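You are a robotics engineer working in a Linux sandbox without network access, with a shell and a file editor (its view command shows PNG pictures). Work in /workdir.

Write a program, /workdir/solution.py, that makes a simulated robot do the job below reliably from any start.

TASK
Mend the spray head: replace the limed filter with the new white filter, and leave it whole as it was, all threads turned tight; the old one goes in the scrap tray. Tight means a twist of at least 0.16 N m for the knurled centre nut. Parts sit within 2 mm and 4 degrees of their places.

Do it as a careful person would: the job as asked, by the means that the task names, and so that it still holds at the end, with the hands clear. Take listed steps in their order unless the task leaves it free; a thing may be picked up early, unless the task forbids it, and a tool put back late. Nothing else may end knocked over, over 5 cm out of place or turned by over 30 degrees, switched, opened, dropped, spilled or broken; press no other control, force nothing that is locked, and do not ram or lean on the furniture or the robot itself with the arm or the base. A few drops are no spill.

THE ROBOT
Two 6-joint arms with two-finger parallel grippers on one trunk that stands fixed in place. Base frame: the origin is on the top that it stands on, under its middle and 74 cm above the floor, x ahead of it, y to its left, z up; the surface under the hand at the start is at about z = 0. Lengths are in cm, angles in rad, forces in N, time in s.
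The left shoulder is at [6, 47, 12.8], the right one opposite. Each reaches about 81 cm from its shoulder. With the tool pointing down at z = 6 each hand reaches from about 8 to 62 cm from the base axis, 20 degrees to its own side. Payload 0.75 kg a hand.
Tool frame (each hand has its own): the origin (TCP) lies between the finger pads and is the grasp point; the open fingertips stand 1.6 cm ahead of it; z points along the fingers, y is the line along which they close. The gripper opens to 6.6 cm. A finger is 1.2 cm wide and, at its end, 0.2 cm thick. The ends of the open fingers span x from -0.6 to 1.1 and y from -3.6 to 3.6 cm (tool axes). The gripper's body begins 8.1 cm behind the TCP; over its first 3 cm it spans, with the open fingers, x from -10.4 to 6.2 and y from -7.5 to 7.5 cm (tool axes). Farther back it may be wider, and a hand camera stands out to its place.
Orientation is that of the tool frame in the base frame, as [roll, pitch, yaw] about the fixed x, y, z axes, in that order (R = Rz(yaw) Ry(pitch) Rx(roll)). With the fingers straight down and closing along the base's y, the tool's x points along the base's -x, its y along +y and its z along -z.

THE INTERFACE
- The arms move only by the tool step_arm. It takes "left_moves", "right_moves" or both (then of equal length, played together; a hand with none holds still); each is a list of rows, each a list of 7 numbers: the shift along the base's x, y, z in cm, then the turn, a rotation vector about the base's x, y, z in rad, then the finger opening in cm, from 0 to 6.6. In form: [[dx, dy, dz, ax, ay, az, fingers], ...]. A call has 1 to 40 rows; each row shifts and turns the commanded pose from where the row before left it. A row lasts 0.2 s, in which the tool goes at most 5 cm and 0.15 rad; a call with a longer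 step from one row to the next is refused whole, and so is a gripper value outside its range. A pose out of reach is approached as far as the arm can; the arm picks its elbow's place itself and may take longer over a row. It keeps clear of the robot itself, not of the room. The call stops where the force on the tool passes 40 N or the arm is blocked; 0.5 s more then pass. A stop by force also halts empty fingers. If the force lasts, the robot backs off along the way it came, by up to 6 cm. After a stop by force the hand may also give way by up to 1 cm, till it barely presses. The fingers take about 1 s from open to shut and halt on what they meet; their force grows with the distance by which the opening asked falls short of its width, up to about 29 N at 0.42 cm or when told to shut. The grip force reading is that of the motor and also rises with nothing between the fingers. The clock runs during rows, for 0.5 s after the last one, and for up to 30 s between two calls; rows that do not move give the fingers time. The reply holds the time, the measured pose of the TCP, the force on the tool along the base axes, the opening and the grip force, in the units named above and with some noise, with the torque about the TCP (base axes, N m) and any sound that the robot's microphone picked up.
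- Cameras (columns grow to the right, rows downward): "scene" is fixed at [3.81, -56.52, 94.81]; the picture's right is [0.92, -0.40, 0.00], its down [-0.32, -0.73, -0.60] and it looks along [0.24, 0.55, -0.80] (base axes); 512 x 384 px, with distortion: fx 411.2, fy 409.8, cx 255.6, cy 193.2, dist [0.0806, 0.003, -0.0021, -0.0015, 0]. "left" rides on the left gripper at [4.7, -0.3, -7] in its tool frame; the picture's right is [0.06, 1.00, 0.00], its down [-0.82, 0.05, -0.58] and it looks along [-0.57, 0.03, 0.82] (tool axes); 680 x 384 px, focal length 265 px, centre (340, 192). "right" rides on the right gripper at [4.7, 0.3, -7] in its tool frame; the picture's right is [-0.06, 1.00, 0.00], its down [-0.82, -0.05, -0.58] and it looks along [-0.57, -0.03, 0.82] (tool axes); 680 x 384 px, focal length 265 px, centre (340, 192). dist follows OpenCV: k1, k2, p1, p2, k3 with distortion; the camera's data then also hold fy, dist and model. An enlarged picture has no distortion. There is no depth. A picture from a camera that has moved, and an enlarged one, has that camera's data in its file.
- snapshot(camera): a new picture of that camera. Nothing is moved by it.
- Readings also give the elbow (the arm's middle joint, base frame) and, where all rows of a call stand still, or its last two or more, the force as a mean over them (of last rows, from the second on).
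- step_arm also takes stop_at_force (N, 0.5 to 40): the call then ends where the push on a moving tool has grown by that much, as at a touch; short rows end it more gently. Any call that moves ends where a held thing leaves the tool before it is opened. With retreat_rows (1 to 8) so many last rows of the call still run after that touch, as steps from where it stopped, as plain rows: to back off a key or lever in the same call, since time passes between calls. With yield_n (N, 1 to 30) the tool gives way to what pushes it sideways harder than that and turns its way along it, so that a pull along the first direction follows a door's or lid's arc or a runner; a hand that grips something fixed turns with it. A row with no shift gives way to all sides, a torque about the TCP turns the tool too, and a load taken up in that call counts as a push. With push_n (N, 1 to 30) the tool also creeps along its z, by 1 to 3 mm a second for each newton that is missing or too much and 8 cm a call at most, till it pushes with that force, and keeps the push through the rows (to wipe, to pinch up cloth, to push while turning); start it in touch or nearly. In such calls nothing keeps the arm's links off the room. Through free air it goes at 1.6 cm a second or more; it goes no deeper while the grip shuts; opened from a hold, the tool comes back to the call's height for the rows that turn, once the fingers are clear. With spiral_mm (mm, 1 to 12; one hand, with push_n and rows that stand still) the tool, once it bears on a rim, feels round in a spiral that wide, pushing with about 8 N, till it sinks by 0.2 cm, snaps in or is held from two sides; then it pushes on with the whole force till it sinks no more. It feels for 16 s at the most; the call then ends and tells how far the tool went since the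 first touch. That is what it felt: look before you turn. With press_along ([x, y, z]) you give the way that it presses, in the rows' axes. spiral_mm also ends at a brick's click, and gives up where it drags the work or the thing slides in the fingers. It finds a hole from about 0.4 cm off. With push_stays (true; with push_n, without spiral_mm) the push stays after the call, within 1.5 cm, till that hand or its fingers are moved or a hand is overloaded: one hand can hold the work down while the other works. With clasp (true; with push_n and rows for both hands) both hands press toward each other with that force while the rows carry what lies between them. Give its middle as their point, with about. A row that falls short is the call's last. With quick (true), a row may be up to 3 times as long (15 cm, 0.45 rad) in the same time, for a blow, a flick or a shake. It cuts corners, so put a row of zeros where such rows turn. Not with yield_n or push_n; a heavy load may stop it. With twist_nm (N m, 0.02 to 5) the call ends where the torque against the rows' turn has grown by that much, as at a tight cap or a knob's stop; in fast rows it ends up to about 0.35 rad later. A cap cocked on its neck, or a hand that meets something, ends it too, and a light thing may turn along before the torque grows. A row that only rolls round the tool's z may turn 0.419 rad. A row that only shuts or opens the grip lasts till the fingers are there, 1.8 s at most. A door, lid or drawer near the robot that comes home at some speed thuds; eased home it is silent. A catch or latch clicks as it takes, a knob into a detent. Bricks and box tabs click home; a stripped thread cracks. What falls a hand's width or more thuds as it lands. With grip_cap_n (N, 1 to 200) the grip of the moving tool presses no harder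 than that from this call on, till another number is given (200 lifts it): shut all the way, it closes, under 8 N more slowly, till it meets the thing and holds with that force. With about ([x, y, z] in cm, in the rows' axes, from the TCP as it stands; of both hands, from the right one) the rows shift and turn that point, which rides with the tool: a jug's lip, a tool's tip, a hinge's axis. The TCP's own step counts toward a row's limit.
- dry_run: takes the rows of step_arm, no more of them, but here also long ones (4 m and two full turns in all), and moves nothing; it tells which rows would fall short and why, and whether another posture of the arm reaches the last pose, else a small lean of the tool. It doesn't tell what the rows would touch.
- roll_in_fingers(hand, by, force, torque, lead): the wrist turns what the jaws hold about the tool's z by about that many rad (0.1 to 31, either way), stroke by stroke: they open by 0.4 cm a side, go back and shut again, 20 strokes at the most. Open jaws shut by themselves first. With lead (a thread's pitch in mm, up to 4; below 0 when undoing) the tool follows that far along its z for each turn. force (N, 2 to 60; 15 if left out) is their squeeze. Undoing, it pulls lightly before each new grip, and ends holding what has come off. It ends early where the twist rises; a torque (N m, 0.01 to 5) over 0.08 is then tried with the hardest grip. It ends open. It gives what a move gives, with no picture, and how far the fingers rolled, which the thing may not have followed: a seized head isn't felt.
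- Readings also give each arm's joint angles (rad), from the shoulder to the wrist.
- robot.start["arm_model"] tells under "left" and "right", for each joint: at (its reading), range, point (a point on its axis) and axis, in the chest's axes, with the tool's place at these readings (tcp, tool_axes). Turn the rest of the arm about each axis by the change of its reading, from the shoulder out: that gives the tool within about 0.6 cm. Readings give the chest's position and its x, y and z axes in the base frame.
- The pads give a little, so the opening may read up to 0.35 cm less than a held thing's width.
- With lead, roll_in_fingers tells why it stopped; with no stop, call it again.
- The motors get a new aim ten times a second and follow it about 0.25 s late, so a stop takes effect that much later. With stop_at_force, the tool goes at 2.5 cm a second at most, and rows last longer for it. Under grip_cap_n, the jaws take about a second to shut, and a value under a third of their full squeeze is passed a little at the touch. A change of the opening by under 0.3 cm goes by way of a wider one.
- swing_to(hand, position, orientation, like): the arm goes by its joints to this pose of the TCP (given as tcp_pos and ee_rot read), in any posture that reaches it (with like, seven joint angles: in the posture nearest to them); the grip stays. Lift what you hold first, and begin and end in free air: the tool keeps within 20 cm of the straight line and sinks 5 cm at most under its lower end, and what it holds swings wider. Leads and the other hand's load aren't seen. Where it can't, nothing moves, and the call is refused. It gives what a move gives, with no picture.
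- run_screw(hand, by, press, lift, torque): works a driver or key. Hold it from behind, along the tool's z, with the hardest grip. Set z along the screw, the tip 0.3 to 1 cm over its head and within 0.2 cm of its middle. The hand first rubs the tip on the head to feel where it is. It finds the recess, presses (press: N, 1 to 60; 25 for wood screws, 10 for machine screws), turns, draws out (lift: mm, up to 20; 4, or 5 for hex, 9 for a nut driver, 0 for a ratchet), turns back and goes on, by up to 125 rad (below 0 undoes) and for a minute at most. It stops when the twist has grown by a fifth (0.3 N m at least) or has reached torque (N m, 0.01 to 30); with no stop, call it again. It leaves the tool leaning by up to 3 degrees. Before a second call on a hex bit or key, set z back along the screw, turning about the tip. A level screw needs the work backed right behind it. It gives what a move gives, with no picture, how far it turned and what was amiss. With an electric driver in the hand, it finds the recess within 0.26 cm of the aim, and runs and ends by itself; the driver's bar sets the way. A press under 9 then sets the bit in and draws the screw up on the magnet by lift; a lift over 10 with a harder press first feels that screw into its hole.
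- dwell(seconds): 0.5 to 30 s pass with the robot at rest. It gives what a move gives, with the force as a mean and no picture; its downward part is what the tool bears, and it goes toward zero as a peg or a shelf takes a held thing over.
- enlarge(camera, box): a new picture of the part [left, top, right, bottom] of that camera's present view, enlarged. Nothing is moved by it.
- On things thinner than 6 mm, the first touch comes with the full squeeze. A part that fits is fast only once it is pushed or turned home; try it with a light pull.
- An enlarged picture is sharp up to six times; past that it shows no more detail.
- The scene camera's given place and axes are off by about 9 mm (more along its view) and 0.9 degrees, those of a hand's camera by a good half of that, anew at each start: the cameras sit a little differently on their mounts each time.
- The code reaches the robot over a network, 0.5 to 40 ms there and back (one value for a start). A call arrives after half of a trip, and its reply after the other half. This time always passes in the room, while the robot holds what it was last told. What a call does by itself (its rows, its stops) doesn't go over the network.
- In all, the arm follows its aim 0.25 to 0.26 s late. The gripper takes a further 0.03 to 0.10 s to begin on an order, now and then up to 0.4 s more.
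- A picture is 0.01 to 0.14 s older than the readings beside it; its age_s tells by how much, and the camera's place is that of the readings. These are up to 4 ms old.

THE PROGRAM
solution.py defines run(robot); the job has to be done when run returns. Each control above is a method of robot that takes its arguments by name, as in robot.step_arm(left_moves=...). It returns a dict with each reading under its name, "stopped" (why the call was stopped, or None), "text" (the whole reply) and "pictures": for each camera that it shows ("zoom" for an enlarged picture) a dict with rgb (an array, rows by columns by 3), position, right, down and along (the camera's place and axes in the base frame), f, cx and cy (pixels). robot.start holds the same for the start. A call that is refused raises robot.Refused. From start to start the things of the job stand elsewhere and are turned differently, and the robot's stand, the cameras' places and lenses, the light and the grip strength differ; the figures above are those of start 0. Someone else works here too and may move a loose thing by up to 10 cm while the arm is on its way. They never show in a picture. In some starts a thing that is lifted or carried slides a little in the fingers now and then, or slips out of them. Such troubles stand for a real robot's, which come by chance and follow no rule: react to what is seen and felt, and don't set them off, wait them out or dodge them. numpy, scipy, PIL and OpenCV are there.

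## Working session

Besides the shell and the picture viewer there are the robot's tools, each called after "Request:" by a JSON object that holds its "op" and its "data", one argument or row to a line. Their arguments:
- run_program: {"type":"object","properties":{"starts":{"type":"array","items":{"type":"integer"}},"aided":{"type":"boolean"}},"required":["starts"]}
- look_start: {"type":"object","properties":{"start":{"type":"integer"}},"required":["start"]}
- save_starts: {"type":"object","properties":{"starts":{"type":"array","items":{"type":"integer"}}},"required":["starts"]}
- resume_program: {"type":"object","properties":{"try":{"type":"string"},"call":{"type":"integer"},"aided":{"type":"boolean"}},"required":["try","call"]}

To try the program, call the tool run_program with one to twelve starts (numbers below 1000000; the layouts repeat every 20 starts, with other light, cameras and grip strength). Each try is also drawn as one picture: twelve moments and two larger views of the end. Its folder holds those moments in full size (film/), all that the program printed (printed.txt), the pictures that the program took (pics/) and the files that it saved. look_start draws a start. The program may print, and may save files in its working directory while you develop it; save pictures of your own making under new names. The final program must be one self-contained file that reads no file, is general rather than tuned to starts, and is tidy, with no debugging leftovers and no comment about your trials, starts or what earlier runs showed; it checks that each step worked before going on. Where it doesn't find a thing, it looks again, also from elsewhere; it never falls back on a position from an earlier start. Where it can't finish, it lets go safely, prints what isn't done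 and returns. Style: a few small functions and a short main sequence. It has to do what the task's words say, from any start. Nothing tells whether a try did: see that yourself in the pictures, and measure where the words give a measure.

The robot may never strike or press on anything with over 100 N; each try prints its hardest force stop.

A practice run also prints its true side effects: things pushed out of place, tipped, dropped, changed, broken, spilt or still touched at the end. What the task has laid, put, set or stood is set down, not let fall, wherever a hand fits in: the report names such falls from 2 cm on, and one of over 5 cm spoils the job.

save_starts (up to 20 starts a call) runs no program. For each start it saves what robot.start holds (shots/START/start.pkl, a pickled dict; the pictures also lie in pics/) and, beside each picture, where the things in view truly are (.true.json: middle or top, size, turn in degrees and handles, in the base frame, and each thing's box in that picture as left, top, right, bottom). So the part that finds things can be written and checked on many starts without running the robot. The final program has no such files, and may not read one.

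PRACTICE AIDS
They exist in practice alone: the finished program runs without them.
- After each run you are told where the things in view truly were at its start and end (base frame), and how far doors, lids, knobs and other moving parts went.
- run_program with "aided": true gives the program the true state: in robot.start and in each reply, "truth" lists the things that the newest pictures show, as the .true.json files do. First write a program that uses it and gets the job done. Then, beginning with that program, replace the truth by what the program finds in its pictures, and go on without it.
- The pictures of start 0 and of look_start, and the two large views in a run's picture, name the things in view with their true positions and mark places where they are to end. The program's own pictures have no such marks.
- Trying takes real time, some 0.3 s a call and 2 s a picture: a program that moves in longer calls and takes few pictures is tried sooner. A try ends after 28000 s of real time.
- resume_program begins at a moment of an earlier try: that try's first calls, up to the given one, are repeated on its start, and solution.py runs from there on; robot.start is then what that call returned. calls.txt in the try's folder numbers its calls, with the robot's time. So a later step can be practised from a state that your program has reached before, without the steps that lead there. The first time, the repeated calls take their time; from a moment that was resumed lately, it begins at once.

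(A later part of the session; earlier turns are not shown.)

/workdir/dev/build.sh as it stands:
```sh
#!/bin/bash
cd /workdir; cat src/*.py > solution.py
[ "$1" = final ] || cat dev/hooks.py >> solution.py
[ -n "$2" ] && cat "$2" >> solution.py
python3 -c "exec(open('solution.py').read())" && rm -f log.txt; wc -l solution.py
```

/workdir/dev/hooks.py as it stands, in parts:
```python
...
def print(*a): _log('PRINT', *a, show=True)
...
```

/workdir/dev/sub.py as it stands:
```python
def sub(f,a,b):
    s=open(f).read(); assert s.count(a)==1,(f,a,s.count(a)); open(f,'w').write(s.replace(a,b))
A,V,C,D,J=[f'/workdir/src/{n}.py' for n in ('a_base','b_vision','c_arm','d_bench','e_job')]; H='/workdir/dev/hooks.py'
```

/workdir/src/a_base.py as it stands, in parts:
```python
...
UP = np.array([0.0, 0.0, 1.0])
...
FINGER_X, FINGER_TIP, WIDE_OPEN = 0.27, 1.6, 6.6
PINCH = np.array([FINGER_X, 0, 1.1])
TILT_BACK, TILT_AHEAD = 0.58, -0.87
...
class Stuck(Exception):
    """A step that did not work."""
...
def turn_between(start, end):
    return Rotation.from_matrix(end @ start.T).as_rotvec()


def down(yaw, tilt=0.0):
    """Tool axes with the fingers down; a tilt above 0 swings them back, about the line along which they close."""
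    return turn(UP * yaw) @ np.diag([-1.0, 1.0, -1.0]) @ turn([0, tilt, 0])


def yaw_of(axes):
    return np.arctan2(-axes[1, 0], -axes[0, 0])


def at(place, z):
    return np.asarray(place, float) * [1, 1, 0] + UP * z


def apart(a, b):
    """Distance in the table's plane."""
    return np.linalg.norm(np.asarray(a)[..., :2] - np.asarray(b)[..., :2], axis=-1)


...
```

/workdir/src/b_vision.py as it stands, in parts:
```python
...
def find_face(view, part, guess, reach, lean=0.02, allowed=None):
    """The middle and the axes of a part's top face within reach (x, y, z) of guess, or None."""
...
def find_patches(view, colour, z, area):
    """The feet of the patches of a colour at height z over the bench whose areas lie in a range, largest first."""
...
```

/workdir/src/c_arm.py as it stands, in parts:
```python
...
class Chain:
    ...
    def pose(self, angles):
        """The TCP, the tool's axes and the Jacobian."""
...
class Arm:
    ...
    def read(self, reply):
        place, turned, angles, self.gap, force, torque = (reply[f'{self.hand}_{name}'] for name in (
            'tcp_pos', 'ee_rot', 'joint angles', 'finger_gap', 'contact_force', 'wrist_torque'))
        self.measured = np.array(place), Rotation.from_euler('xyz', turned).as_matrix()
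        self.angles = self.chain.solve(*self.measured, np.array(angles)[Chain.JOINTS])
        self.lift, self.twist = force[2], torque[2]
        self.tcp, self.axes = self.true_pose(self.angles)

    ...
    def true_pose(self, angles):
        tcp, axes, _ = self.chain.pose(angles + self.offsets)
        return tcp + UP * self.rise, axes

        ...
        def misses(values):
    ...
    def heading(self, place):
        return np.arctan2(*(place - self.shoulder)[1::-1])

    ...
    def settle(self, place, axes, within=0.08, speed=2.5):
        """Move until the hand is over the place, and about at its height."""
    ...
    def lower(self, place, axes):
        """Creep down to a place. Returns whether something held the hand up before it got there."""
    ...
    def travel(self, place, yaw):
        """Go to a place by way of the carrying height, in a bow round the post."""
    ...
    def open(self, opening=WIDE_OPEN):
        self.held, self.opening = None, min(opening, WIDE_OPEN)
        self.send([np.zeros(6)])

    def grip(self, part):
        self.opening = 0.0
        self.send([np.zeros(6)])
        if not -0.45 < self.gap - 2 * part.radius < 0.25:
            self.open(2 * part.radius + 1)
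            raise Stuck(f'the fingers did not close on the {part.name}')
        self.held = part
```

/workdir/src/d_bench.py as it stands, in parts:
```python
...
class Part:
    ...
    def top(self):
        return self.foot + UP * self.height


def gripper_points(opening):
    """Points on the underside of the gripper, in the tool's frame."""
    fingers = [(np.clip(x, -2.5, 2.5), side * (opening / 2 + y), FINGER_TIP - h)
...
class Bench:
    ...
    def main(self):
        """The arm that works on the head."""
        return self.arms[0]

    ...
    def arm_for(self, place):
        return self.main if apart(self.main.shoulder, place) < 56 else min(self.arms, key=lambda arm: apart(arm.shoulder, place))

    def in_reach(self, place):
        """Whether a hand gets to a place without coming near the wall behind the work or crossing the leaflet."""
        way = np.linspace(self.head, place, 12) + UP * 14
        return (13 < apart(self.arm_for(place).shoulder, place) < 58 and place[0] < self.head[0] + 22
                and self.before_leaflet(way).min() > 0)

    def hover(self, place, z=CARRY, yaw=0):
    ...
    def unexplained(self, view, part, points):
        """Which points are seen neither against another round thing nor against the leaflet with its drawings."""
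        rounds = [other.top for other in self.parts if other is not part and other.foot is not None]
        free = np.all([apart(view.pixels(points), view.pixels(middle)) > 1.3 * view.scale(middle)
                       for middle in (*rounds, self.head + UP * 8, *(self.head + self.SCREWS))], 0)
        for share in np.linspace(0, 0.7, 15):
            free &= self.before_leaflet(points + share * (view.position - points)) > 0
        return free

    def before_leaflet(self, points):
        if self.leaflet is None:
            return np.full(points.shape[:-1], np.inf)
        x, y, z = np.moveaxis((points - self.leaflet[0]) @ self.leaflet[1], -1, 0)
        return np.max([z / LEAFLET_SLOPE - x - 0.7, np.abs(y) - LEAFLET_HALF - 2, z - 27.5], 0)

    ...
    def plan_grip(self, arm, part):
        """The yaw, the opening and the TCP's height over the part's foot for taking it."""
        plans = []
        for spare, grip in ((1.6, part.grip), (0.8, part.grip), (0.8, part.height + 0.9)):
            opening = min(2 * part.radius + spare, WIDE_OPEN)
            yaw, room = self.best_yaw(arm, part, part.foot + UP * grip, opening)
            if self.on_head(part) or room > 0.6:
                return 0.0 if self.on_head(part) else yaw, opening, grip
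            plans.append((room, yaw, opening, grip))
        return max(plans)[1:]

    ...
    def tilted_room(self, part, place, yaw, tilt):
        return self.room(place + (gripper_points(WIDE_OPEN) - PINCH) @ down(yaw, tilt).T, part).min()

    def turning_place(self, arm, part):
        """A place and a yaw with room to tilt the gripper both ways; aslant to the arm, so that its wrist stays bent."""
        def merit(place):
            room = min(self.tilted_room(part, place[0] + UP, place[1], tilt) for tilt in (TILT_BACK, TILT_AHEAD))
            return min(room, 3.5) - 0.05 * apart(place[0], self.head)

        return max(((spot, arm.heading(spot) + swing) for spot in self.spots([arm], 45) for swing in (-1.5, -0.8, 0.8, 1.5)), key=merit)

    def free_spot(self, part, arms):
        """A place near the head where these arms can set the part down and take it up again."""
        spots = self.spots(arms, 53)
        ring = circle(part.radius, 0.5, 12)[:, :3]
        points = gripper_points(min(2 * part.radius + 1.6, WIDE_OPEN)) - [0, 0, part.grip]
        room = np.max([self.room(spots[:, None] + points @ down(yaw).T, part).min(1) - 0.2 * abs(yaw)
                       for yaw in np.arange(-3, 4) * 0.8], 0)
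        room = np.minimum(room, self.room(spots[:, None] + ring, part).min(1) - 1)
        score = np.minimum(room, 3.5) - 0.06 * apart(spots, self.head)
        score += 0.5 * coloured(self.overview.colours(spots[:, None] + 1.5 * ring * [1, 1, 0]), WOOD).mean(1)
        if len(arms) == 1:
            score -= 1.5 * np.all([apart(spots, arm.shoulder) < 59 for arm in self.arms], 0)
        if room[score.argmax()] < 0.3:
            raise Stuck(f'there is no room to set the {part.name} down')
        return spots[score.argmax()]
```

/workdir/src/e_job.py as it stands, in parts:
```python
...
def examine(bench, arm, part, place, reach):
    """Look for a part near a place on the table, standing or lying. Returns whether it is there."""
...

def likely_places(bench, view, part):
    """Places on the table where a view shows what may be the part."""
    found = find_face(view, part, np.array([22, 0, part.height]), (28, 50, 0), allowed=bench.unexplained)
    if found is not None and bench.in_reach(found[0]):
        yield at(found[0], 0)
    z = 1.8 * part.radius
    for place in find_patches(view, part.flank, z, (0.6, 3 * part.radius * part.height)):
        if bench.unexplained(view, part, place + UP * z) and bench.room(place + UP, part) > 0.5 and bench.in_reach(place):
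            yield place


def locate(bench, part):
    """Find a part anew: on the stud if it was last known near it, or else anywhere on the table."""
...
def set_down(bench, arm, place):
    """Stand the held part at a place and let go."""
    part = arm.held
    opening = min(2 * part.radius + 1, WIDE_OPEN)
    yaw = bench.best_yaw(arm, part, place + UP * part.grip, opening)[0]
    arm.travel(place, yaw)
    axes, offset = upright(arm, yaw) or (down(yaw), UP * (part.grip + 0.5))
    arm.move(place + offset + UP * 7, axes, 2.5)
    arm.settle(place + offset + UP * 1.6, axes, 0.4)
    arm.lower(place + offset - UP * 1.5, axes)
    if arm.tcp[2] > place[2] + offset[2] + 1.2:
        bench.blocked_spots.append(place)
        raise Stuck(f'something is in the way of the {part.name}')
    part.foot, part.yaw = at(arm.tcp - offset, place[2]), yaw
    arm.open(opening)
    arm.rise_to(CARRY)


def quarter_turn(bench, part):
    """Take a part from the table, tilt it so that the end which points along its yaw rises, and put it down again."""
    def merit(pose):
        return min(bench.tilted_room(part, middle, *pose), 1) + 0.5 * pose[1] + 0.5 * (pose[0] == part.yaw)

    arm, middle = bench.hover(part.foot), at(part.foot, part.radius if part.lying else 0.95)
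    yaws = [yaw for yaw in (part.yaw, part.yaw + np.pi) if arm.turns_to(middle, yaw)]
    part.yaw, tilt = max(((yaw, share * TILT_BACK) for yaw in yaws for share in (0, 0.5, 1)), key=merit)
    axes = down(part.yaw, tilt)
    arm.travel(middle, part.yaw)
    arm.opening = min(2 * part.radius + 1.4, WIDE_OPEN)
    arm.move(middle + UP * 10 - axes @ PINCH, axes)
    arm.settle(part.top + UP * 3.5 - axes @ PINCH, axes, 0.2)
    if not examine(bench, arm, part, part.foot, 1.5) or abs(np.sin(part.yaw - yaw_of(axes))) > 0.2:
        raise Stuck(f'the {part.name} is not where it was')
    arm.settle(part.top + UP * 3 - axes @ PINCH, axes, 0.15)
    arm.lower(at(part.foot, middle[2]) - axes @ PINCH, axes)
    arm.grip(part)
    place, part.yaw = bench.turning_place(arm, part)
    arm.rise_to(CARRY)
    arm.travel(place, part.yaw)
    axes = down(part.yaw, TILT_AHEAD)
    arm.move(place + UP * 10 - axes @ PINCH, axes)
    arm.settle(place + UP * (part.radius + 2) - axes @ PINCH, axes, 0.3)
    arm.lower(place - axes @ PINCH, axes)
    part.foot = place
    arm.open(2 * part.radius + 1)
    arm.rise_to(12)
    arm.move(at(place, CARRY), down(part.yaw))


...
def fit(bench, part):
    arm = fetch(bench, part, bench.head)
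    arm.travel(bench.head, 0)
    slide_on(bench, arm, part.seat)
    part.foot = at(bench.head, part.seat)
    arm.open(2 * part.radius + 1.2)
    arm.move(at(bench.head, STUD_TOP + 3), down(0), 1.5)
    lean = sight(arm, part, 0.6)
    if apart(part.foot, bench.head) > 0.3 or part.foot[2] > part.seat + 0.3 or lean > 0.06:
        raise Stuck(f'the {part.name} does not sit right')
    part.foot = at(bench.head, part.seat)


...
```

View /workdir/pics/m.png

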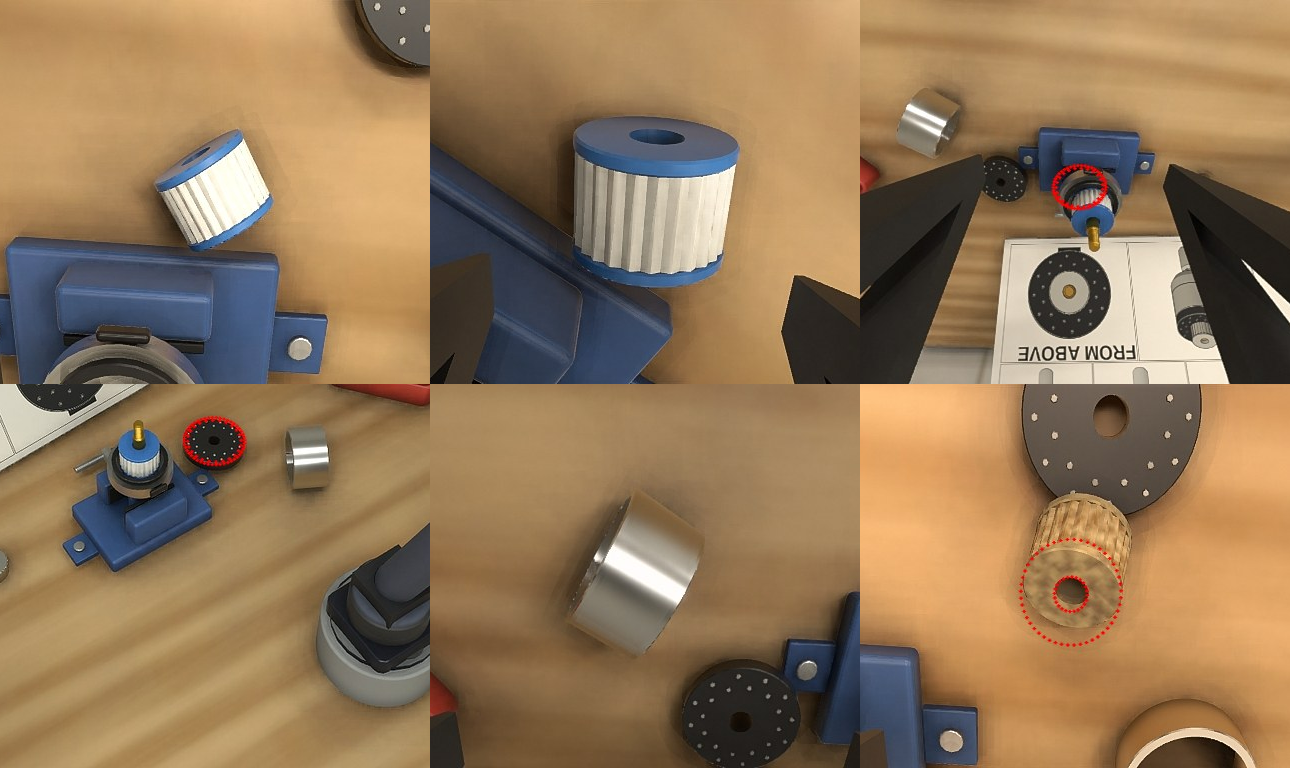

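```bash
cd /workdir; ls runs | cut -c1-3 | uniq -c | awk '{printf "%s:%s ",$2,$1}'; echo; python3 - <<'E'
import glob,re
for f in sorted(glob.glob('runs/0[12]*/log.txt')+glob.glob('runs/03*/log.txt')):
    L=open(f).read().splitlines()
    for i,l in enumerate(L):
        if 'thud' in l and 'SOUND' in l and not any('INJECT' in x for x in L[i:i+6]) or 'left the tool' in l and 'STOPPED' in l:
            ctx=[x for x in L[max(0,i-25):i] if '>' in x and '->' not in x][-1:]
            t=[x for x in L[i:i+40] if 'TRUTH' in x][:1]
            print(f[5:-8], re.sub(' +',' ',l)[:60],'|',re.sub(' +',' ',ctx[0])[10:50] if ctx else '','|',re.sub(' +',' ',t[0])[16:130] if t else '', '| mended' if any('is mended' in x for x in L) else '| FAIL')
E
```

```text
002:1 003:1 004:1 005:2 006:1 007:1 008:1 009:1 010:1 011:1 012:1 013:1 014:1 015:2 016:1 017:2 019:1 020:4 021:2 022:8 023:6 024:1 025:8 026:8 027:10 028:2 029:4 030:8 031:8 
019_start4  34.7 #33 STOPPED stopped in row 1 (left hand): the held thi | > undo_nut |  | FAIL
022_start6  104.8 #65 SOUND heard: thud | > set_down left [13. 19. 0.] |  knurled centre nut [13.1, 18.7, 17.1] -> [10.8, 19.4, 0.7] tilt 0 yaw -118.0 | FAIL
022_start6  105.8 #66 STOPPED stopped in row 2 (left hand): the held th |  > let_go |  knurled centre nut [13.1, 18.7, 17.1] -> [10.8, 19.4, 0.7] tilt 0 yaw -118.0 | FAIL
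027_start67  432.0 #352 STOPPED stopped in row 6 (left hand): the held t | 5 > pick left rose | H spray rose [26.5, 33.0, 0.7] -> [11.7, -10.4, 0.7] tilt 0 yaw -35.0 | FAIL
027_start67  432.0 #352 SOUND heard: thud | 5 > pick left rose | H spray rose [26.5, 33.0, 0.7] -> [11.7, -10.4, 0.7] tilt 0 yaw -35.0 | FAIL
027_start72  106.3 #64 SOUND heard: thud |  > set_down left [19. 22. 0.] |  knurled centre nut [20.1, 22.3, 16.9] -> [15.8, 25.0, 0.7] tilt 180 yaw -146.0 | FAIL
027_start72  994.9 #747 STOPPED stopped in row 14 (left hand): the held  | 0 > slide_on left 12.540000000000001 |  | FAIL
```

```bash
cd /workdir; python3 - <<'E'
exec(open('dev/sub.py').read())
sub(D,'''        """Whether a hand gets to a place without coming near the wall behind the work or crossing the leaflet."""
        way = np.linspace(self.head, place, 12) + UP * 14
        return (13 < apart(self.arm_for(place).shoulder, place) < 58 and place[0] < self.head[0] + 22
                and self.before_leaflet(way).min() > 0)
''','''        """Whether a hand gets to a place without going behind the post, near the wall or across the leaflet."""
        way = np.linspace(self.head, place, 12) + UP * 14
        return (13 < apart(self.arm_for(place).shoulder, place) < 58 and 0 < place[0] < self.head[0] + 22
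                and self.before_leaflet(way).min() > 0)
''')
sub(J,'''    axes = down(part.yaw, tilt)
    arm.travel(middle, part.yaw)
''','''    if bench.tilted_room(part, middle, part.yaw, tilt) < -0.5:
        raise Stuck(f'there is no room for the hand at the {part.name}')
    axes = down(part.yaw, tilt)
    arm.travel(middle, part.yaw)
''')
sub(J,'''    if not examine(bench, arm, part, part.foot, 1.5) or abs(np.sin(part.yaw - yaw_of(axes))) > 0.2:
        raise Stuck(f'the {part.name} is not where it was')
    arm.settle(part.top + UP * 3 - axes @ PINCH, axes, 0.15)
    arm.lower(at(part.foot, middle[2]) - axes @ PINCH, axes)
''','''    if examine(bench, arm, part, part.foot, 1.5) and abs(np.sin(part.yaw - yaw_of(axes))) > 0.2:
        raise Stuck(f'the {part.name} does not lie as it did')
    arm.settle(part.top + UP * 3 - axes @ PINCH, axes, 0.15)
    goal = at(part.foot, middle[2]) - axes @ PINCH
    if arm.lower(goal, axes) and arm.tcp[2] > goal[2] + 0.8:
        raise Stuck(f'the fingers met something on their way to the {part.name}')
''')
E
cat src/*.py | awk 'length>120{print NR": "length": "$0}'; python3 -m pyflakes <(cat src/*.py) 2>&1 | head; grep "quarter_turn\|lower" runs/031_start137/log.txt runs/031_start135/log.txt runs/030_start1{01,07,09,11}/log.txt | grep -A1 "> quarter" | grep lower | sed 's/  */ /g' | cut -c1-150
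```

```text
403: 123:             return np.r_[misses(values) / 0.03, values / spread, (self.true_pose(self.angles)[0] - self.measured[0]) / 0.4]
421: 126:             reply = self.robot.step_arm(**{f'{self.hand}_moves': [[*row, self.opening] for row in chunk.tolist()]}, **options)
475: 127:             off = max(apart(self.tcp, goal), abs(self.tcp[2] - goal[2]) / 2, 7 * np.linalg.norm(turn_between(self.axes, axes)))
521: 123:         """Roll the wrist, as far as its range allows; above 0 is clockwise from above. Returns how far, and if stopped."""
611: 129:         return self.main if apart(self.main.shoulder, place) < 56 else min(self.arms, key=lambda arm: apart(arm.shoulder, place))
663: 125:         rounds += [(part.foot, part.radius, part.top[2]) for part in self.parts if part is not but and part.foot is not None]
671: 122:         """The yaw that leaves the gripper most room with the part's axis and the TCP's height at place, and that room."""
700: 124:         spots = spots[np.all([(apart(spots, arm.shoulder) < reach) & (apart(spots, arm.shoulder) > 25) for arm in arms], 0)]
707: 121:         """A place and a yaw with room to tilt the gripper both ways; aslant to the arm, so that its wrist stays bent."""
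712: 136:         return max(((spot, arm.heading(spot) + swing) for spot in self.spots([arm], 45) for swing in (-1.5, -0.8, 0.8, 1.5)), key=merit)
815: 122:         if bench.unexplained(view, part, place + UP * z) and bench.room(place + UP, part) > 0.5 and bench.in_reach(place):
855: 125:     found = find_face(bench.overview, bench.new, np.array([22, 0, bench.new.height]), (28, 50, 0), allowed=bench.unexplained)
python3.13: No module named pyflakes
runs/031_start137/log.txt: 586.0 #442 lower left [19.86 26.1 1.72] -> False tcp [19.87 26.11 1.61] tilt [24.2 20.1] Fz 3.1 Tz 0.07 gap 3.98 q6 -0.69
runs/031_start137/log.txt: 647.4 #476 lower left [19.55 25.6 2.08] -> False tcp [19.56 25.6 2.08] tilt [25. 18.7] Fz 2.6 Tz 0.06 gap 3.99 q6 -0.72
runs/031_start135/log.txt: 599.8 #469 lower left [ 8.01 21.49 1.72] -> False tcp [ 8.03 21.59 1.7 ] tilt [20.5 24. ] Fz 1.2 Tz 0.04 gap 4.0 q6 -0.41
runs/031_start135/log.txt: 687.0 #519 lower left [ 7.71 21.47 2.08] -> False tcp [ 7.75 21.35 2.11] tilt [20.9 23.4] Fz 2.2 Tz 0.01 gap 3.97 q6 -0.42
runs/030_start101/log.txt: 274.7 #201 lower left [18.01 15.77 2.61] -> False tcp [18.13 15.82 2.56] tilt [-14.4 7.5] Fz 3.2 Tz -0.01 gap 4.68 q6 0.52
runs/030_start107/log.txt: 468.9 #387 lower left [14.82 -2.28 2.41] -> False tcp [14.84 -2.34 2.43] tilt [0.1 0.1] Fz 1.8 Tz 0.02 gap 4.05 q6 0.90
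runs/030_start109/log.txt: 531.0 #429 lower left [13.46 23.2 1.72] -> False tcp [13.43 23.21 1.74] tilt [28.9 12.8] Fz 1.8 Tz 0.05 gap 4.07 q6 -0.66
runs/030_start109/log.txt: 591.4 #463 lower left [13.35 23.09 2.08] -> False tcp [13.29 23.05 2.03] tilt [29. 11.8] Fz 2.6 Tz 0.1 gap 4.0 q6 -0.67
runs/030_start111/log.txt: 495.6 #412 lower left [ 9.26 21.25 1.72] -> False tcp [ 9.3 21.26 1.71] tilt [18.8 25.2] Fz 3.0 Tz 0.05 gap 4.02 q6 -0.33
runs/030_start111/log.txt: 569.3 #463 lower left [ 9.06 21.18 2.08] -> False tcp [ 9.14 21.16 2.14] tilt [16.9 26.1] Fz 2.7 Tz 0.04 gap 4.01 q6 -0.36
```

```bash
cd /workdir; python3 - <<'E'
exec(open('dev/sub.py').read())
sub(C,'''            return np.r_[misses(values) / 0.03, values / spread, (self.true_pose(self.angles)[0] - self.measured[0]) / 0.4]
''','''            off = misses(values)
            return np.r_[off / 0.03, values / spread, (self.true_pose(self.angles)[0] - self.measured[0]) / 0.4]
''')
sub(C,'''            reply = self.robot.step_arm(**{f'{self.hand}_moves': [[*row, self.opening] for row in chunk.tolist()]}, **options)
''','''            moves = [[*row, self.opening] for row in chunk.tolist()]
            reply = self.robot.step_arm(**{f'{self.hand}_moves': moves}, **options)
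''')
sub(C,'''            off = max(apart(self.tcp, goal), abs(self.tcp[2] - goal[2]) / 2, 7 * np.linalg.norm(turn_between(self.axes, axes)))
            if off < within:
''','''            askew = np.linalg.norm(turn_between(self.axes, axes))
            if max(apart(self.tcp, goal), abs(self.tcp[2] - goal[2]) / 2, 7 * askew) < within:
''')
sub(C,'"""Roll the wrist, as far as its range allows; above 0 is clockwise from above. Returns how far, and if stopped."""','"""Roll the wrist within its range; above 0 is clockwise from above. Returns how far, and if stopped."""')
sub(D,'''        return self.main if apart(self.main.shoulder, place) < 56 else min(self.arms, key=lambda arm: apart(arm.shoulder, place))
''','''        nearer = min(self.arms, key=lambda arm: apart(arm.shoulder, place))
        return self.main if apart(self.main.shoulder, place) < 56 else nearer

    def others(self, part):
        return [other for other in self.parts if other is not part and other.foot is not None]
''')
sub(D,"rounds = [other.top for other in self.parts if other is not part and other.foot is not None]","rounds = [other.top for other in self.others(part)]")
sub(D,"rounds += [(part.foot, part.radius, part.top[2]) for part in self.parts if part is not but and part.foot is not None]","rounds += [(part.foot, part.radius, part.top[2]) for part in self.others(but)]")
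sub(D,'"""The yaw that leaves the gripper most room with the part\'s axis and the TCP\'s height at place, and that room."""','"""The yaw that leaves most room to the gripper holding a part at this place, and that room."""')
sub(D,'''        spots = spots[np.all([(apart(spots, arm.shoulder) < reach) & (apart(spots, arm.shoulder) > 25) for arm in arms], 0)]
''','''        for arm in arms:
            spots = spots[(apart(spots, arm.shoulder) > 25) & (apart(spots, arm.shoulder) < reach)]
''')
sub(D,'''        return self.room(place + (gripper_points(WIDE_OPEN) - PINCH) @ down(yaw, tilt).T, part).min()
''','''        return self.room(place + (gripper_points(part.opening(1.4)) - PINCH) @ down(yaw, tilt).T, part).min()
''')
sub(D,'"""A place and a yaw with room to tilt the gripper both ways; aslant to the arm, so that its wrist stays bent."""','"""A place and a yaw with room to tilt the gripper both ways; aslant to the arm, to keep its wrist bent."""')
sub(D,'''        def merit(place):
            room = min(self.tilted_room(part, place[0] + UP, place[1], tilt) for tilt in (TILT_BACK, TILT_AHEAD))
            return min(room, 3.5) - 0.05 * apart(place[0], self.head)

        return max(((spot, arm.heading(spot) + swing) for spot in self.spots([arm], 45) for swing in (-1.5, -0.8, 0.8, 1.5)), key=merit)
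''','''        def merit(pose):
            room = min(self.tilted_room(part, pose[0] + UP, pose[1], tilt) for tilt in (TILT_BACK, TILT_AHEAD))
            return min(room, 3.5) - 0.05 * apart(pose[0], self.head)

        swings = (-1.5, -0.8, 0.8, 1.5)
        return max(((spot, arm.heading(spot) + swing) for spot in self.spots([arm], 45) for swing in swings), key=merit)
''')
sub(D,'''        return self.foot + UP * self.height
''','''        return self.foot + UP * self.height

    def opening(self, spare):
        return min(2 * self.radius + spare, WIDE_OPEN)
''')
sub(D,"opening = min(2 * part.radius + spare, WIDE_OPEN)","opening = part.opening(spare)")
sub(D,"gripper_points(min(2 * part.radius + 1.6, WIDE_OPEN))","gripper_points(part.opening(1.6))")
sub(J,"opening = min(2 * part.radius + 1, WIDE_OPEN)","opening = part.opening(1)")
sub(J,"arm.opening = min(2 * part.radius + 1.4, WIDE_OPEN)","arm.opening = part.opening(1.4)")
sub(J,"arm.open(2 * part.radius + 1)","arm.open(part.opening(1))")
sub(J,"arm.open(2 * part.radius + 1.2)","arm.open(part.opening(1.2))")
sub(C,"self.open(2 * part.radius + 1)","self.open(part.opening(1))")
sub(J,'''def likely_places(bench, view, part):
    """Places on the table where a view shows what may be the part."""
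    found = find_face(view, part, np.array([22, 0, part.height]), (28, 50, 0), allowed=bench.unexplained)
    if found is not None and bench.in_reach(found[0]):
        yield at(found[0], 0)
    z = 1.8 * part.radius
    for place in find_patches(view, part.flank, z, (0.6, 3 * part.radius * part.height)):
        if bench.unexplained(view, part, place + UP * z) and bench.room(place + UP, part) > 0.5 and bench.in_reach(place):
            yield place
''','''def find_standing(bench, view, part):
    """Where on the table a view shows the part standing, or None."""
    found = find_face(view, part, np.array([22, 0, part.height]), (28, 50, 0), allowed=bench.unexplained)
    return at(found[0], 0) if found is not None and bench.in_reach(found[0]) else None


def likely_places(bench, view, part):
    """Places on the table where a view shows what may be the part."""
    place = find_standing(bench, view, part)
    if place is not None:
        yield place
    z = 1.8 * part.radius
    for place in filter(bench.in_reach, find_patches(view, part.flank, z, (0.6, 3 * part.radius * part.height))):
        if bench.unexplained(view, part, place + UP * z) and bench.room(place + UP, part) > 0.5:
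            yield place
''')
sub(J,'''    found = find_face(bench.overview, bench.new, np.array([22, 0, bench.new.height]), (28, 50, 0), allowed=bench.unexplained)
    if found is None:
        locate(bench, bench.new)
    else:
        bench.new.foot = at(found[0], 0)
''','''    bench.new.foot = find_standing(bench, bench.overview, bench.new)
    if bench.new.foot is None:
        locate(bench, bench.new)
''')
sub(D,"0 < place[0] < self.head[0] + 22","-2 < place[0] < self.head[0] + 22")
E
cat src/*.py | awk 'length>120{print NR": "length": "$0}'; dev/build.sh final; grep -n "def costs" -A4 src/c_arm.py
```

```text
1216 solution.py
106:        def costs(values):
107-            off = misses(values)
108-            return np.r_[off / 0.03, values / spread, (self.true_pose(self.angles)[0] - self.measured[0]) / 0.4]
109-
110-        tip = UP * FINGER_TIP
```

```bash
cd /workdir; dev/build.sh dev
```

```text
1315 solution.py
```

Request:
{"op": "run_program", "data": {
  "starts": [200,201,202,203,204,205,206,207,208,209]
}}

```text
start 200: the program ran to its end; ended at 468 s after 362 calls; force stops 0; side effects: none; picture: runs/032_start200/film.png
truly, at the start (base frame, cm): white filter middle [30.4, 3.5, 1.3], turned -171.0 degrees; chrome shell middle [30.8, 19.0, 9.3], turned -90.0 degrees; spray rose middle [30.8, 19.0, 11.1], turned -90.0 degrees; knurled centre nut middle [30.8, 19.0, 12.5], turned -90.0 degrees; scrap tray top [21.0, -8.6, 0.4], turned -115.0 degrees; leaflet middle [59.9, 22.5, 13.3], turned -83.0 degrees
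truly, at the end (base frame, cm): white filter middle [30.9, 19.0, 9.1], turned -171.0 degrees; chrome shell middle [30.8, 19.0, 9.3], turned -96.0 degrees; spray rose middle [30.8, 19.0, 11.1], turned -92.0 degrees; knurled centre nut middle [30.8, 19.0, 12.5], turned -8.0 degrees; limed filter middle [20.3, -8.7, 1.7], turned -58.0 degrees; scrap tray top [21.0, -8.6, 0.4], turned -115.0 degrees; leaflet middle [59.9, 22.5, 13.3], turned -83.0 degrees
 468.4 #362 PRINT The spray head is mended.
 468.4 #362 END cpu 46

start 201: the program ran to its end; ended at 413 s after 279 calls; force stops 0; side effects: none; picture: runs/032_start201/film.png
truly, at the start (base frame, cm): white filter middle [26.0, 3.1, 1.3], turned -175.0 degrees; chrome shell middle [20.8, -1.0, 9.3], turned -90.0 degrees; spray rose middle [20.8, -1.0, 11.1], turned -90.0 degrees; knurled centre nut middle [20.8, -1.0, 12.5], turned -90.0 degrees; scrap tray top [15.4, -26.9, 0.4], turned -101.0 degrees; leaflet middle [39.3, 8.7, 13.3], turned -91.0 degrees; scrap tray middle [15.4, -26.9, 1.5], turned -101.0 degrees
truly, at the end (base frame, cm): white filter middle [26.0, 3.1, 1.3], turned -175.0 degrees; chrome shell middle [8.5, 12.4, 1.5], turned -90.0 degrees; spray rose middle [14.6, 19.9, 0.7], turned -90.0 degrees; knurled centre nut middle [19.1, 12.5, 0.7], turned -25.0 degrees; limed filter middle [14.3, -26.4, 1.7], turned -90.0 degrees; scrap tray top [15.4, -26.8, 0.4], turned -101.0 degrees; scrap tray middle [15.4, -26.8, 1.5], turned -101.0 degrees; leaflet middle [39.3, 8.7, 13.3], turned -91.0 degrees
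 277.4 #203 PRINT Trouble: the new filter is not where it was.
 294.9 #213 PRINT Trouble: the new filter is not where it was.
 312.3 #223 PRINT Trouble: the new filter is not where it was.
 330.3 #233 PRINT Trouble: the new filter is not where it was.
 348.4 #243 PRINT Trouble: the new filter is not where it was.
 366.6 #253 PRINT Trouble: the new filter is not where it was.
 384.9 #263 PRINT Trouble: the new filter is not where it was.
 402.7 #273 PRINT Trouble: the new filter is not where it was.
 412.6 #279 PRINT Not done: fit the new filter; fit the shell; fit the rose; do the nut up tight; see that the limed filter is still in the tray.
 412.6 #279 END cpu 48

start 202: the program ran to its end; ended at 514 s after 411 calls; force stops 0; side effects: none; picture: runs/032_start202/film.png
truly, at the start (base frame, cm): white filter middle [22.2, -10.2, 1.3], turned 72.0 degrees; chrome shell middle [20.8, 4.0, 9.3], turned -90.0 degrees; spray rose middle [20.8, 4.0, 11.1], turned -90.0 degrees; knurled centre nut middle [20.8, 4.0, 12.5], turned -90.0 degrees; scrap tray top [8.2, -14.7, 0.4], turned 114.0 degrees; leaflet middle [48.0, -2.1, 13.3], turned -100.0 degrees; scrap tray middle [8.2, -14.7, 1.5], turned 114.0 degrees
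truly, at the end (base frame, cm): white filter middle [20.8, 4.0, 9.1], turned 73.0 degrees; chrome shell middle [20.8, 3.9, 9.3], turned -90.0 degrees; spray rose middle [20.8, 3.9, 11.1], turned -91.0 degrees; knurled centre nut middle [20.8, 4.0, 12.5], turned -9.0 degrees; limed filter middle [7.5, -14.4, 1.7], turned -90.0 degrees; scrap tray top [8.2, -14.7, 0.4], turned 114.0 degrees; descaler carton middle [51.8, 61.0, 3.0], turned -85.0 degrees
 514.4 #411 PRINT The spray head is mended.
 514.4 #411 END cpu 50

start 203: the program ran to its end; ended at 583 s after 458 calls; force stops 0; side effects: none; picture: runs/032_start203/film.png
truly, at the start (base frame, cm): white filter middle [11.1, 3.9, 1.3], turned -155.0 degrees; chrome shell middle [20.8, 4.0, 9.3], turned -90.0 degrees; spray rose middle [20.8, 4.0, 11.1], turned -90.0 degrees; knurled centre nut middle [20.8, 4.0, 12.5], turned -90.0 degrees; scrap tray top [21.1, -19.4, 0.4], turned 19.0 degrees; leaflet middle [41.6, 3.9, 13.3], turned -90.0 degrees; scrap tray middle [21.1, -19.4, 1.5], turned 19.0 degrees
truly, at the end (base frame, cm): chrome shell middle [20.9, 4.0, 9.3], turned -91.0 degrees; spray rose middle [20.8, 4.0, 11.1], turned -92.0 degrees; knurled centre nut middle [20.8, 4.0, 12.5], turned -22.0 degrees; limed filter middle [20.7, -19.3, 1.7], turned -90.0 degrees; scrap tray top [21.1, -19.4, 0.4], turned 19.0 degrees; descaler carton middle [51.8, 61.0, 3.0], turned -85.0 degrees; scrap tray middle [21.1, -19.4, 1.5], turned 19.0 degrees
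 333.3 #256 PRINT Trouble: the shell is not where it was.
 490.5 #393     STOPPED stopped in row 10 (left hand): the held thing left the tool; the commanded pose is now the measured one
 490.5 #393 PRINT Trouble: the nut is not in the fingers.
 583.1 #458 PRINT The spray head is mended.
 583.1 #458 END cpu 55

start 204: the program ran to its end; ended at 420 s after 344 calls; force stops 0; side effects: none; picture: runs/032_start204/film.png
truly, at the start (base frame, cm): white filter middle [9.2, 7.6, 1.3], turned 3.0 degrees; chrome shell middle [30.8, 14.0, 9.3], turned -90.0 degrees; spray rose middle [30.8, 14.0, 11.1], turned -90.0 degrees; knurled centre nut middle [30.8, 14.0, 12.5], turned -90.0 degrees; scrap tray top [31.4, 0.7, 0.4], turned -78.0 degrees; leaflet middle [55.1, 17.3, 13.3], turned -87.0 degrees; scrap tray middle [31.4, 0.7, 1.5], turned -78.0 degrees
truly, at the end (base frame, cm): chrome shell middle [30.8, 14.0, 9.3], turned 147.0 degrees; spray rose middle [30.7, 14.0, 11.1], turned 176.0 degrees; knurled centre nut middle [30.8, 14.0, 12.5], turned -9.0 degrees; limed filter middle [31.3, 0.5, 1.7], turned -91.0 degrees; scrap tray top [31.4, 0.7, 0.4], turned -78.0 degrees; leaflet middle [55.1, 17.3, 13.3], turned -87.0 degrees
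 420.0 #344 PRINT The spray head is mended.
 420.0 #344 END cpu 44

start 205: the program ran to its end; ended at 502 s after 397 calls; force stops 0; side effects: none; picture: runs/032_start205/film.png
truly, at the start (base frame, cm): white filter middle [23.0, -16.5, 1.3], turned 166.0 degrees; chrome shell middle [20.8, 4.0, 9.3], turned -90.0 degrees; spray rose middle [20.8, 4.0, 11.1], turned -90.0 degrees; knurled centre nut middle [20.8, 4.0, 12.5], turned -90.0 degrees; scrap tray top [18.1, -28.8, 0.4], turned -88.0 degrees; scrap tray middle [18.1, -28.8, 1.5], turned -88.0 degrees; leaflet middle [44.1, -8.4, 13.3], turned -98.0 degrees; descaler carton middle [51.8, 61.0, 3.0], turned -85.0 degrees
truly, at the end (base frame, cm): chrome shell middle [20.8, 3.9, 9.3], turned -90.0 degrees; spray rose middle [20.8, 3.9, 11.1], turned -91.0 degrees; knurled centre nut middle [20.8, 4.0, 12.5], turned -20.0 degrees; limed filter middle [19.0, -29.0, 1.7], turned -90.0 degrees; scrap tray top [18.1, -28.8, 0.4], turned -88.0 degrees; scrap tray middle [18.1, -28.8, 1.5], turned -88.0 degrees; descaler carton middle [51.8, 61.0, 3.0], turned -85.0 degrees
 502.3 #397 PRINT The spray head is mended.
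 502.3 #397 END cpu 51

start 206: the program ran to its end; ended at 575 s after 460 calls; force stops 0; side effects: none; picture: runs/032_start206/film.png
truly, at the start (base frame, cm): white filter middle [16.3, 8.1, 1.3], turned 126.0 degrees; chrome shell middle [25.8, 19.0, 9.3], turned -90.0 degrees; spray rose middle [25.8, 19.0, 11.1], turned -90.0 degrees; knurled centre nut middle [25.8, 19.0, 12.5], turned -90.0 degrees; scrap tray top [18.4, -8.0, 0.4], turned -75.0 degrees; leaflet middle [51.3, 27.7, 13.3], turned -84.0 degrees
truly, at the end (base frame, cm): white filter middle [16.5, 8.3, 1.3], turned 126.0 degrees; chrome shell middle [38.6, 28.1, 1.5], turned -90.0 degrees; spray rose middle [34.2, 6.8, 0.7], turned -90.0 degrees; knurled centre nut middle [12.8, 19.0, 0.7], turned -121.0 degrees; limed filter middle [38.7, -6.2, 1.3], turned -90.0 degrees; scrap tray top [18.4, -8.0, 0.4], turned -75.0 degrees; leaflet middle [52.3, 27.8, 13.3], turned -84.0 degrees
 241.7 #171 PRINT Trouble: the scrap tray is not where it was.
 285.6 #208 PRINT Trouble: the scrap tray is not where it was.
 327.7 #246 PRINT Trouble: the scrap tray is not where it was.
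 371.6 #284 PRINT Trouble: the scrap tray is not where it was.
 416.3 #323 PRINT Trouble: the scrap tray is not where it was.
 460.7 #362 PRINT Trouble: the scrap tray is not where it was.
 508.7 #403 PRINT Trouble: the scrap tray is not where it was.
 553.9 #444 PRINT Trouble: the scrap tray is not where it was.
 574.6 #460 PRINT Not done: put the limed filter in the scrap tray; fit the new filter; fit the shell; fit the rose; do the nut up tight; see that the limed filter is still in the tray.
 574.6 #460 END cpu 70

start 207: the program ran to its end; ended at 932 s after 704 calls; force stops 0; side effects: none; picture: runs/032_start207/film.png
truly, at the start (base frame, cm): white filter middle [3.3, -12.5, 1.3], turned -73.0 degrees; chrome shell middle [15.8, 14.0, 9.3], turned -90.0 degrees; spray rose middle [15.8, 14.0, 11.1], turned -90.0 degrees; knurled centre nut middle [15.8, 14.0, 12.5], turned -90.0 degrees; scrap tray top [19.4, -17.0, 0.4], turned -86.0 degrees; leaflet middle [38.7, 15.3, 13.3], turned -107.0 degrees; scrap tray middle [19.4, -17.0, 1.5], turned -86.0 degrees
truly, at the end (base frame, cm): chrome shell middle [15.8, 14.0, 9.3], turned -92.0 degrees; spray rose middle [15.8, 14.0, 11.1], turned -103.0 degrees; knurled centre nut middle [15.8, 14.0, 12.5], turned -83.0 degrees; limed filter middle [18.8, -16.9, 1.7], turned -4.0 degrees; scrap tray top [19.5, -16.9, 0.4], turned -86.0 degrees; leaflet middle [38.7, 15.3, 13.3], turned -107.0 degrees; descaler carton middle [46.8, 71.0, 3.0], turned -85.0 degrees; scrap tray middle [19.5, -16.9, 1.5], turned -86.0 degrees
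 301.0 #223 PRINT Trouble: the new filter is not where it was.
 342.5 #260 PRINT Trouble: the fingers met something on their way to the new filter.
 594.3 #475 PRINT Trouble: the nut slid past the start of the thread, so it is being turned over.
 753.5 #578 PRINT Trouble: the nut slid past the start of the thread, so it is being turned over.
 932.3 #704 PRINT The spray head is mended.
 932.3 #704 END cpu 164

start 208: the program ran to its end; ended at 550 s after 434 calls; force stops 0; side effects: none; picture: runs/032_start208/film.png
truly, at the start (base frame, cm): white filter middle [33.8, 17.1, 1.3], turned -125.0 degrees; chrome shell middle [30.8, 4.0, 9.3], turned -90.0 degrees; spray rose middle [30.8, 4.0, 11.1], turned -90.0 degrees; knurled centre nut middle [30.8, 4.0, 12.5], turned -90.0 degrees; scrap tray top [26.9, -19.3, 0.4], turned -112.0 degrees; scrap tray middle [26.9, -19.3, 1.5], turned -112.0 degrees; leaflet middle [53.7, 3.1, 13.3], turned -95.0 degrees
truly, at the end (base frame, cm): white filter middle [30.8, 4.0, 9.1], turned -159.0 degrees; chrome shell middle [30.8, 4.1, 9.3], turned 43.0 degrees; spray rose middle [30.8, 4.0, 11.1], turned 72.0 degrees; knurled centre nut middle [30.8, 4.0, 12.5], turned -13.0 degrees; limed filter middle [26.5, -19.4, 1.7], turned -61.0 degrees; scrap tray top [26.9, -19.3, 0.4], turned -112.0 degrees; scrap tray middle [26.9, -19.3, 1.5], turned -112.0 degrees; descaler carton middle [61.8, 61.0, 3.0], turned -85.0 degrees
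 286.4 #212 PRINT Trouble: the new filter is not where it was.
 550.4 #434 PRINT The spray head is mended.
 550.4 #434 END cpu 50

start 209: the program ran to its end; ended at 498 s after 382 calls; force stops 0; side effects: none; picture: runs/032_start209/film.png
truly, at the start (base frame, cm): white filter middle [17.6, 1.1, 1.3], turned 15.0 degrees; chrome shell middle [20.8, 9.0, 9.3], turned -90.0 degrees; spray rose middle [20.8, 9.0, 11.1], turned -90.0 degrees; knurled centre nut middle [20.8, 9.0, 12.5], turned -90.0 degrees; scrap tray top [18.1, -9.8, 0.4], turned 163.0 degrees; leaflet middle [47.9, 5.3, 13.3], turned -94.0 degrees; scrap tray middle [18.1, -9.8, 1.5], turned 163.0 degrees
truly, at the end (base frame, cm): chrome shell middle [20.8, 9.0, 9.3], turned 11.0 degrees; spray rose middle [20.7, 9.0, 11.1], turned 13.0 degrees; knurled centre nut middle [20.8, 9.0, 12.5], turned -16.0 degrees; limed filter middle [18.0, -9.7, 1.7], turned -90.0 degrees; scrap tray top [18.1, -9.8, 0.4], turned 163.0 degrees; descaler carton middle [51.8, 66.0, 3.0], turned -85.0 degrees
 498.0 #382 PRINT The spray head is mended.
 498.0 #382 END cpu 50
```

```bash
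cd /workdir; f(){ awk -v a=$2 -v b=$3 '$1>a && $1<b' runs/032_start$1/log.txt | sed 's/array//g; s/  */ /g' | cut -c1-${4:-200}; }; echo 201; f 201 262 296 | grep -v "best_yaw" | tail -22; echo 206; f 206 225 262 | grep -v "best_yaw\|move"| tail -22; echo; for s in 204 208 209; do grep "best_yaw left \(shell\|rose\)\|free_spot" runs/032_start$s/log.txt | sed 's/  */ /g' | cut -c1-110 | awk '!s[$5 $(NF-1)]++'; done
```

```text
201
 277.4 #203 face v042_new_filter None share None lean None off guess None err None tilt None cpu 0.1
 277.4 #203 ! pick the new filter is not where it was
 277.4 #203 ! fit the new filter is not where it was
 277.4 #203 PRINT Trouble: the new filter is not where it was.
 277.4 #203 > let_go
 278.2 #204 open left 7.1 -> None tcp [25.9 3.2 18.23] tilt [ 0.1 -0.4] Fz -2.4 Tz 0.04 gap 6.61 q6 -2.55
 279.7 #206 open right 7.1 -> None tcp [ 27.49 -46.99 27.5 ] tilt [1.5 0.1] Fz -1.3 Tz -0.02 gap 6.61 q6 0.02
 280.4 #207 > locate new filter
 286.5 #208 move left [25.84 3.66 18.5 ] err [ 0.05 0.09 -0.7 ] rot [ 0.7 0.3 -0.8] Fz -0.2 gap 6.61
 286.5 #209 face v043_new_filter [25.84 3.65 2.5 ] share 0.79 lean [-0.7 0.1] off guess [3.84 3.65 0. ] err None tilt None cpu 0.9
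 288.2 #210 move left [25.84 3.65 18.5 ] err [ 0.03 0.07 -0.12] rot [0.1 0.1 0.3] Fz -3.8 gap 6.61
 288.2 #211 face v044_new_filter [25.83 3.66 2.55] share 0.96 lean [0.8 1.6] off guess [-0.02 0. 0.05] err None tilt None cpu 0.5
 288.2 #211 > fit new filter
 288.2 #211 > pick left new filter
 288.2 #211 plan_grip left new filter (2.6, 4.06, 3.4)
 294.9 #212 move left [25.83 3.66 18.5 ] err [-0.01 0.03 0.43] rot [-0.4 -0.3 0.2] Fz -1.9 gap 6.61
 294.9 #213 face v045_new_filter None share None lean None off guess None err None tilt None cpu 0.1
 294.9 #213 ! pick the new filter is not where it was
 294.9 #213 ! fit the new filter is not where it was
 294.9 #213 PRINT Trouble: the new filter is not where it was.
 294.9 #213 > let_go
 295.7 #214 open left 7.1 -> None tcp [25.82 3.69 18.95] tilt [ 0.4 -0.4] Fz -1.3 Tz -0.01 gap 6.61 q6 -2.55
206
 227.3 #157 face v030_limed_filter [14.4 3.5 2.49] share 1.0 lean [ 1.7 -0.5] off guess [ 0.01 0. -0.01] err None tilt None cpu 0.4
 228.9 #159 face v031_limed_filter [14.44 3.5 2.42] share 1.0 lean [ 0.9 -0.3] off guess [ 0.04 -0. -0.07] err None tilt None cpu 0.4
 234.6 #165 lower right [14.71 3.5 2.67] -> False tcp [14.75 3.49 2.65] tilt [0.1 0. ] Fz 5.4 Tz 0.04 gap 4.86 q6 1.39
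 235.8 #166 grip right limed filter -> None tcp [14.75 3.3 2.08] tilt [ 0.1 -0.9] Fz 0.3 Tz -0.01 gap 3.17 q6 1.39
 235.8 #166 way_out limed filter [0. 0. 0.]
 241.7 #171 patch v032_patch [] None
 241.7 #171 ! scrap the scrap tray is not where it was
 241.7 #171 PRINT Trouble: the scrap tray is not where it was.
 241.7 #171 > let_go
 242.7 #172 open left 4.76 -> None tcp [27.36 46.95 27.41] tilt [0.8 0.3] Fz 0.6 Tz -0.01 gap 4.79 q6 -0.01
 244.3 #174 free_spot limed filter [38.5 -6.5 0. ]
 244.3 #174 > set_down right [38.5 -6.5 0. ]
 246.8 #176 face v033_limed_filter [ 0.22 -0.04 -0.26] share 0.87 lean [1. 1.2] off guess [-0.05 -0.04 -0.71] err None tilt None cpu 1.0
 246.8 #176 upright right 0.0 limed filter tilt [0. 0.] foot in tool [0.2 0. 2.06] bias [-0.01 -0.05 -0.17] foot [38.26 -6.7 16.6 ] Fz -4.0
 254.4 #182 lower right [38.7 -6.5 0.56] -> True tcp [38.85 -6.41 2. ] tilt [0.2 0.2] Fz 13.6 Tz 0.02 gap 3.17 q6 0.89
 255.4 #183 open right 4.26 -> None tcp [38.81 -6.5 1.49] tilt [0.2 0.3] Fz 8.9 Tz 0.01 gap 4.31 q6 0.88
 259.5 #185 > locate limed filter
 260.8 #187 face v034_limed_filter [38.54 -6.42 2.5 ] share 0.86 lean [0.5 0.5] off guess [16.54 -6.42 -0. ] err None tilt None cpu 1.2

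 105.5 #68 free_spot nut [17.5 13. 0. ]
 121.1 #78 best_yaw left rose [30.5 13.71 12.7 ] 6.6 (0.0, 0.6500000000000008)
 132.9 #90 free_spot rose [20.5 25. 0. ]
 146.8 #101 best_yaw left shell [30.5 13.71 10.5 ] 6.6 (0.0, 0.5999999999999996)
 160.8 #114 free_spot shell [31. 29.5 0. ]
 114.1 #70 free_spot nut [20.5 13. 0. ]
 131.2 #81 best_yaw left rose [30.45 3.84 12.7 ] 6.6 (0.0, 0.6499999999999999)
 146.0 #96 free_spot rose [26.5 20.5 0. ]
 161.5 #107 best_yaw left shell [30.45 3.84 10.5 ] 6.6 (0.0, 0.5999999999999996)
 175.8 #121 free_spot shell [11.5 13. 0. ]
 208.0 #148 free_spot limed filter [17.5 4. 0. ]
 109.3 #64 free_spot nut [10. 17.5 0. ]
 125.4 #75 best_yaw left rose [20.96 8.82 12.7 ] 6.6 (0.0, 0.6499999999999999)
 139.5 #89 free_spot rose [25. 23.5 0. ]
 154.9 #100 best_yaw left shell [20.96 8.82 10.5 ] 6.6 (0.0, 0.5999999999999996)
 168.6 #113 free_spot shell [29.5 32.5 0. ]
 196.4 #135 free_spot limed filter [28. -0.5 0. ]
```

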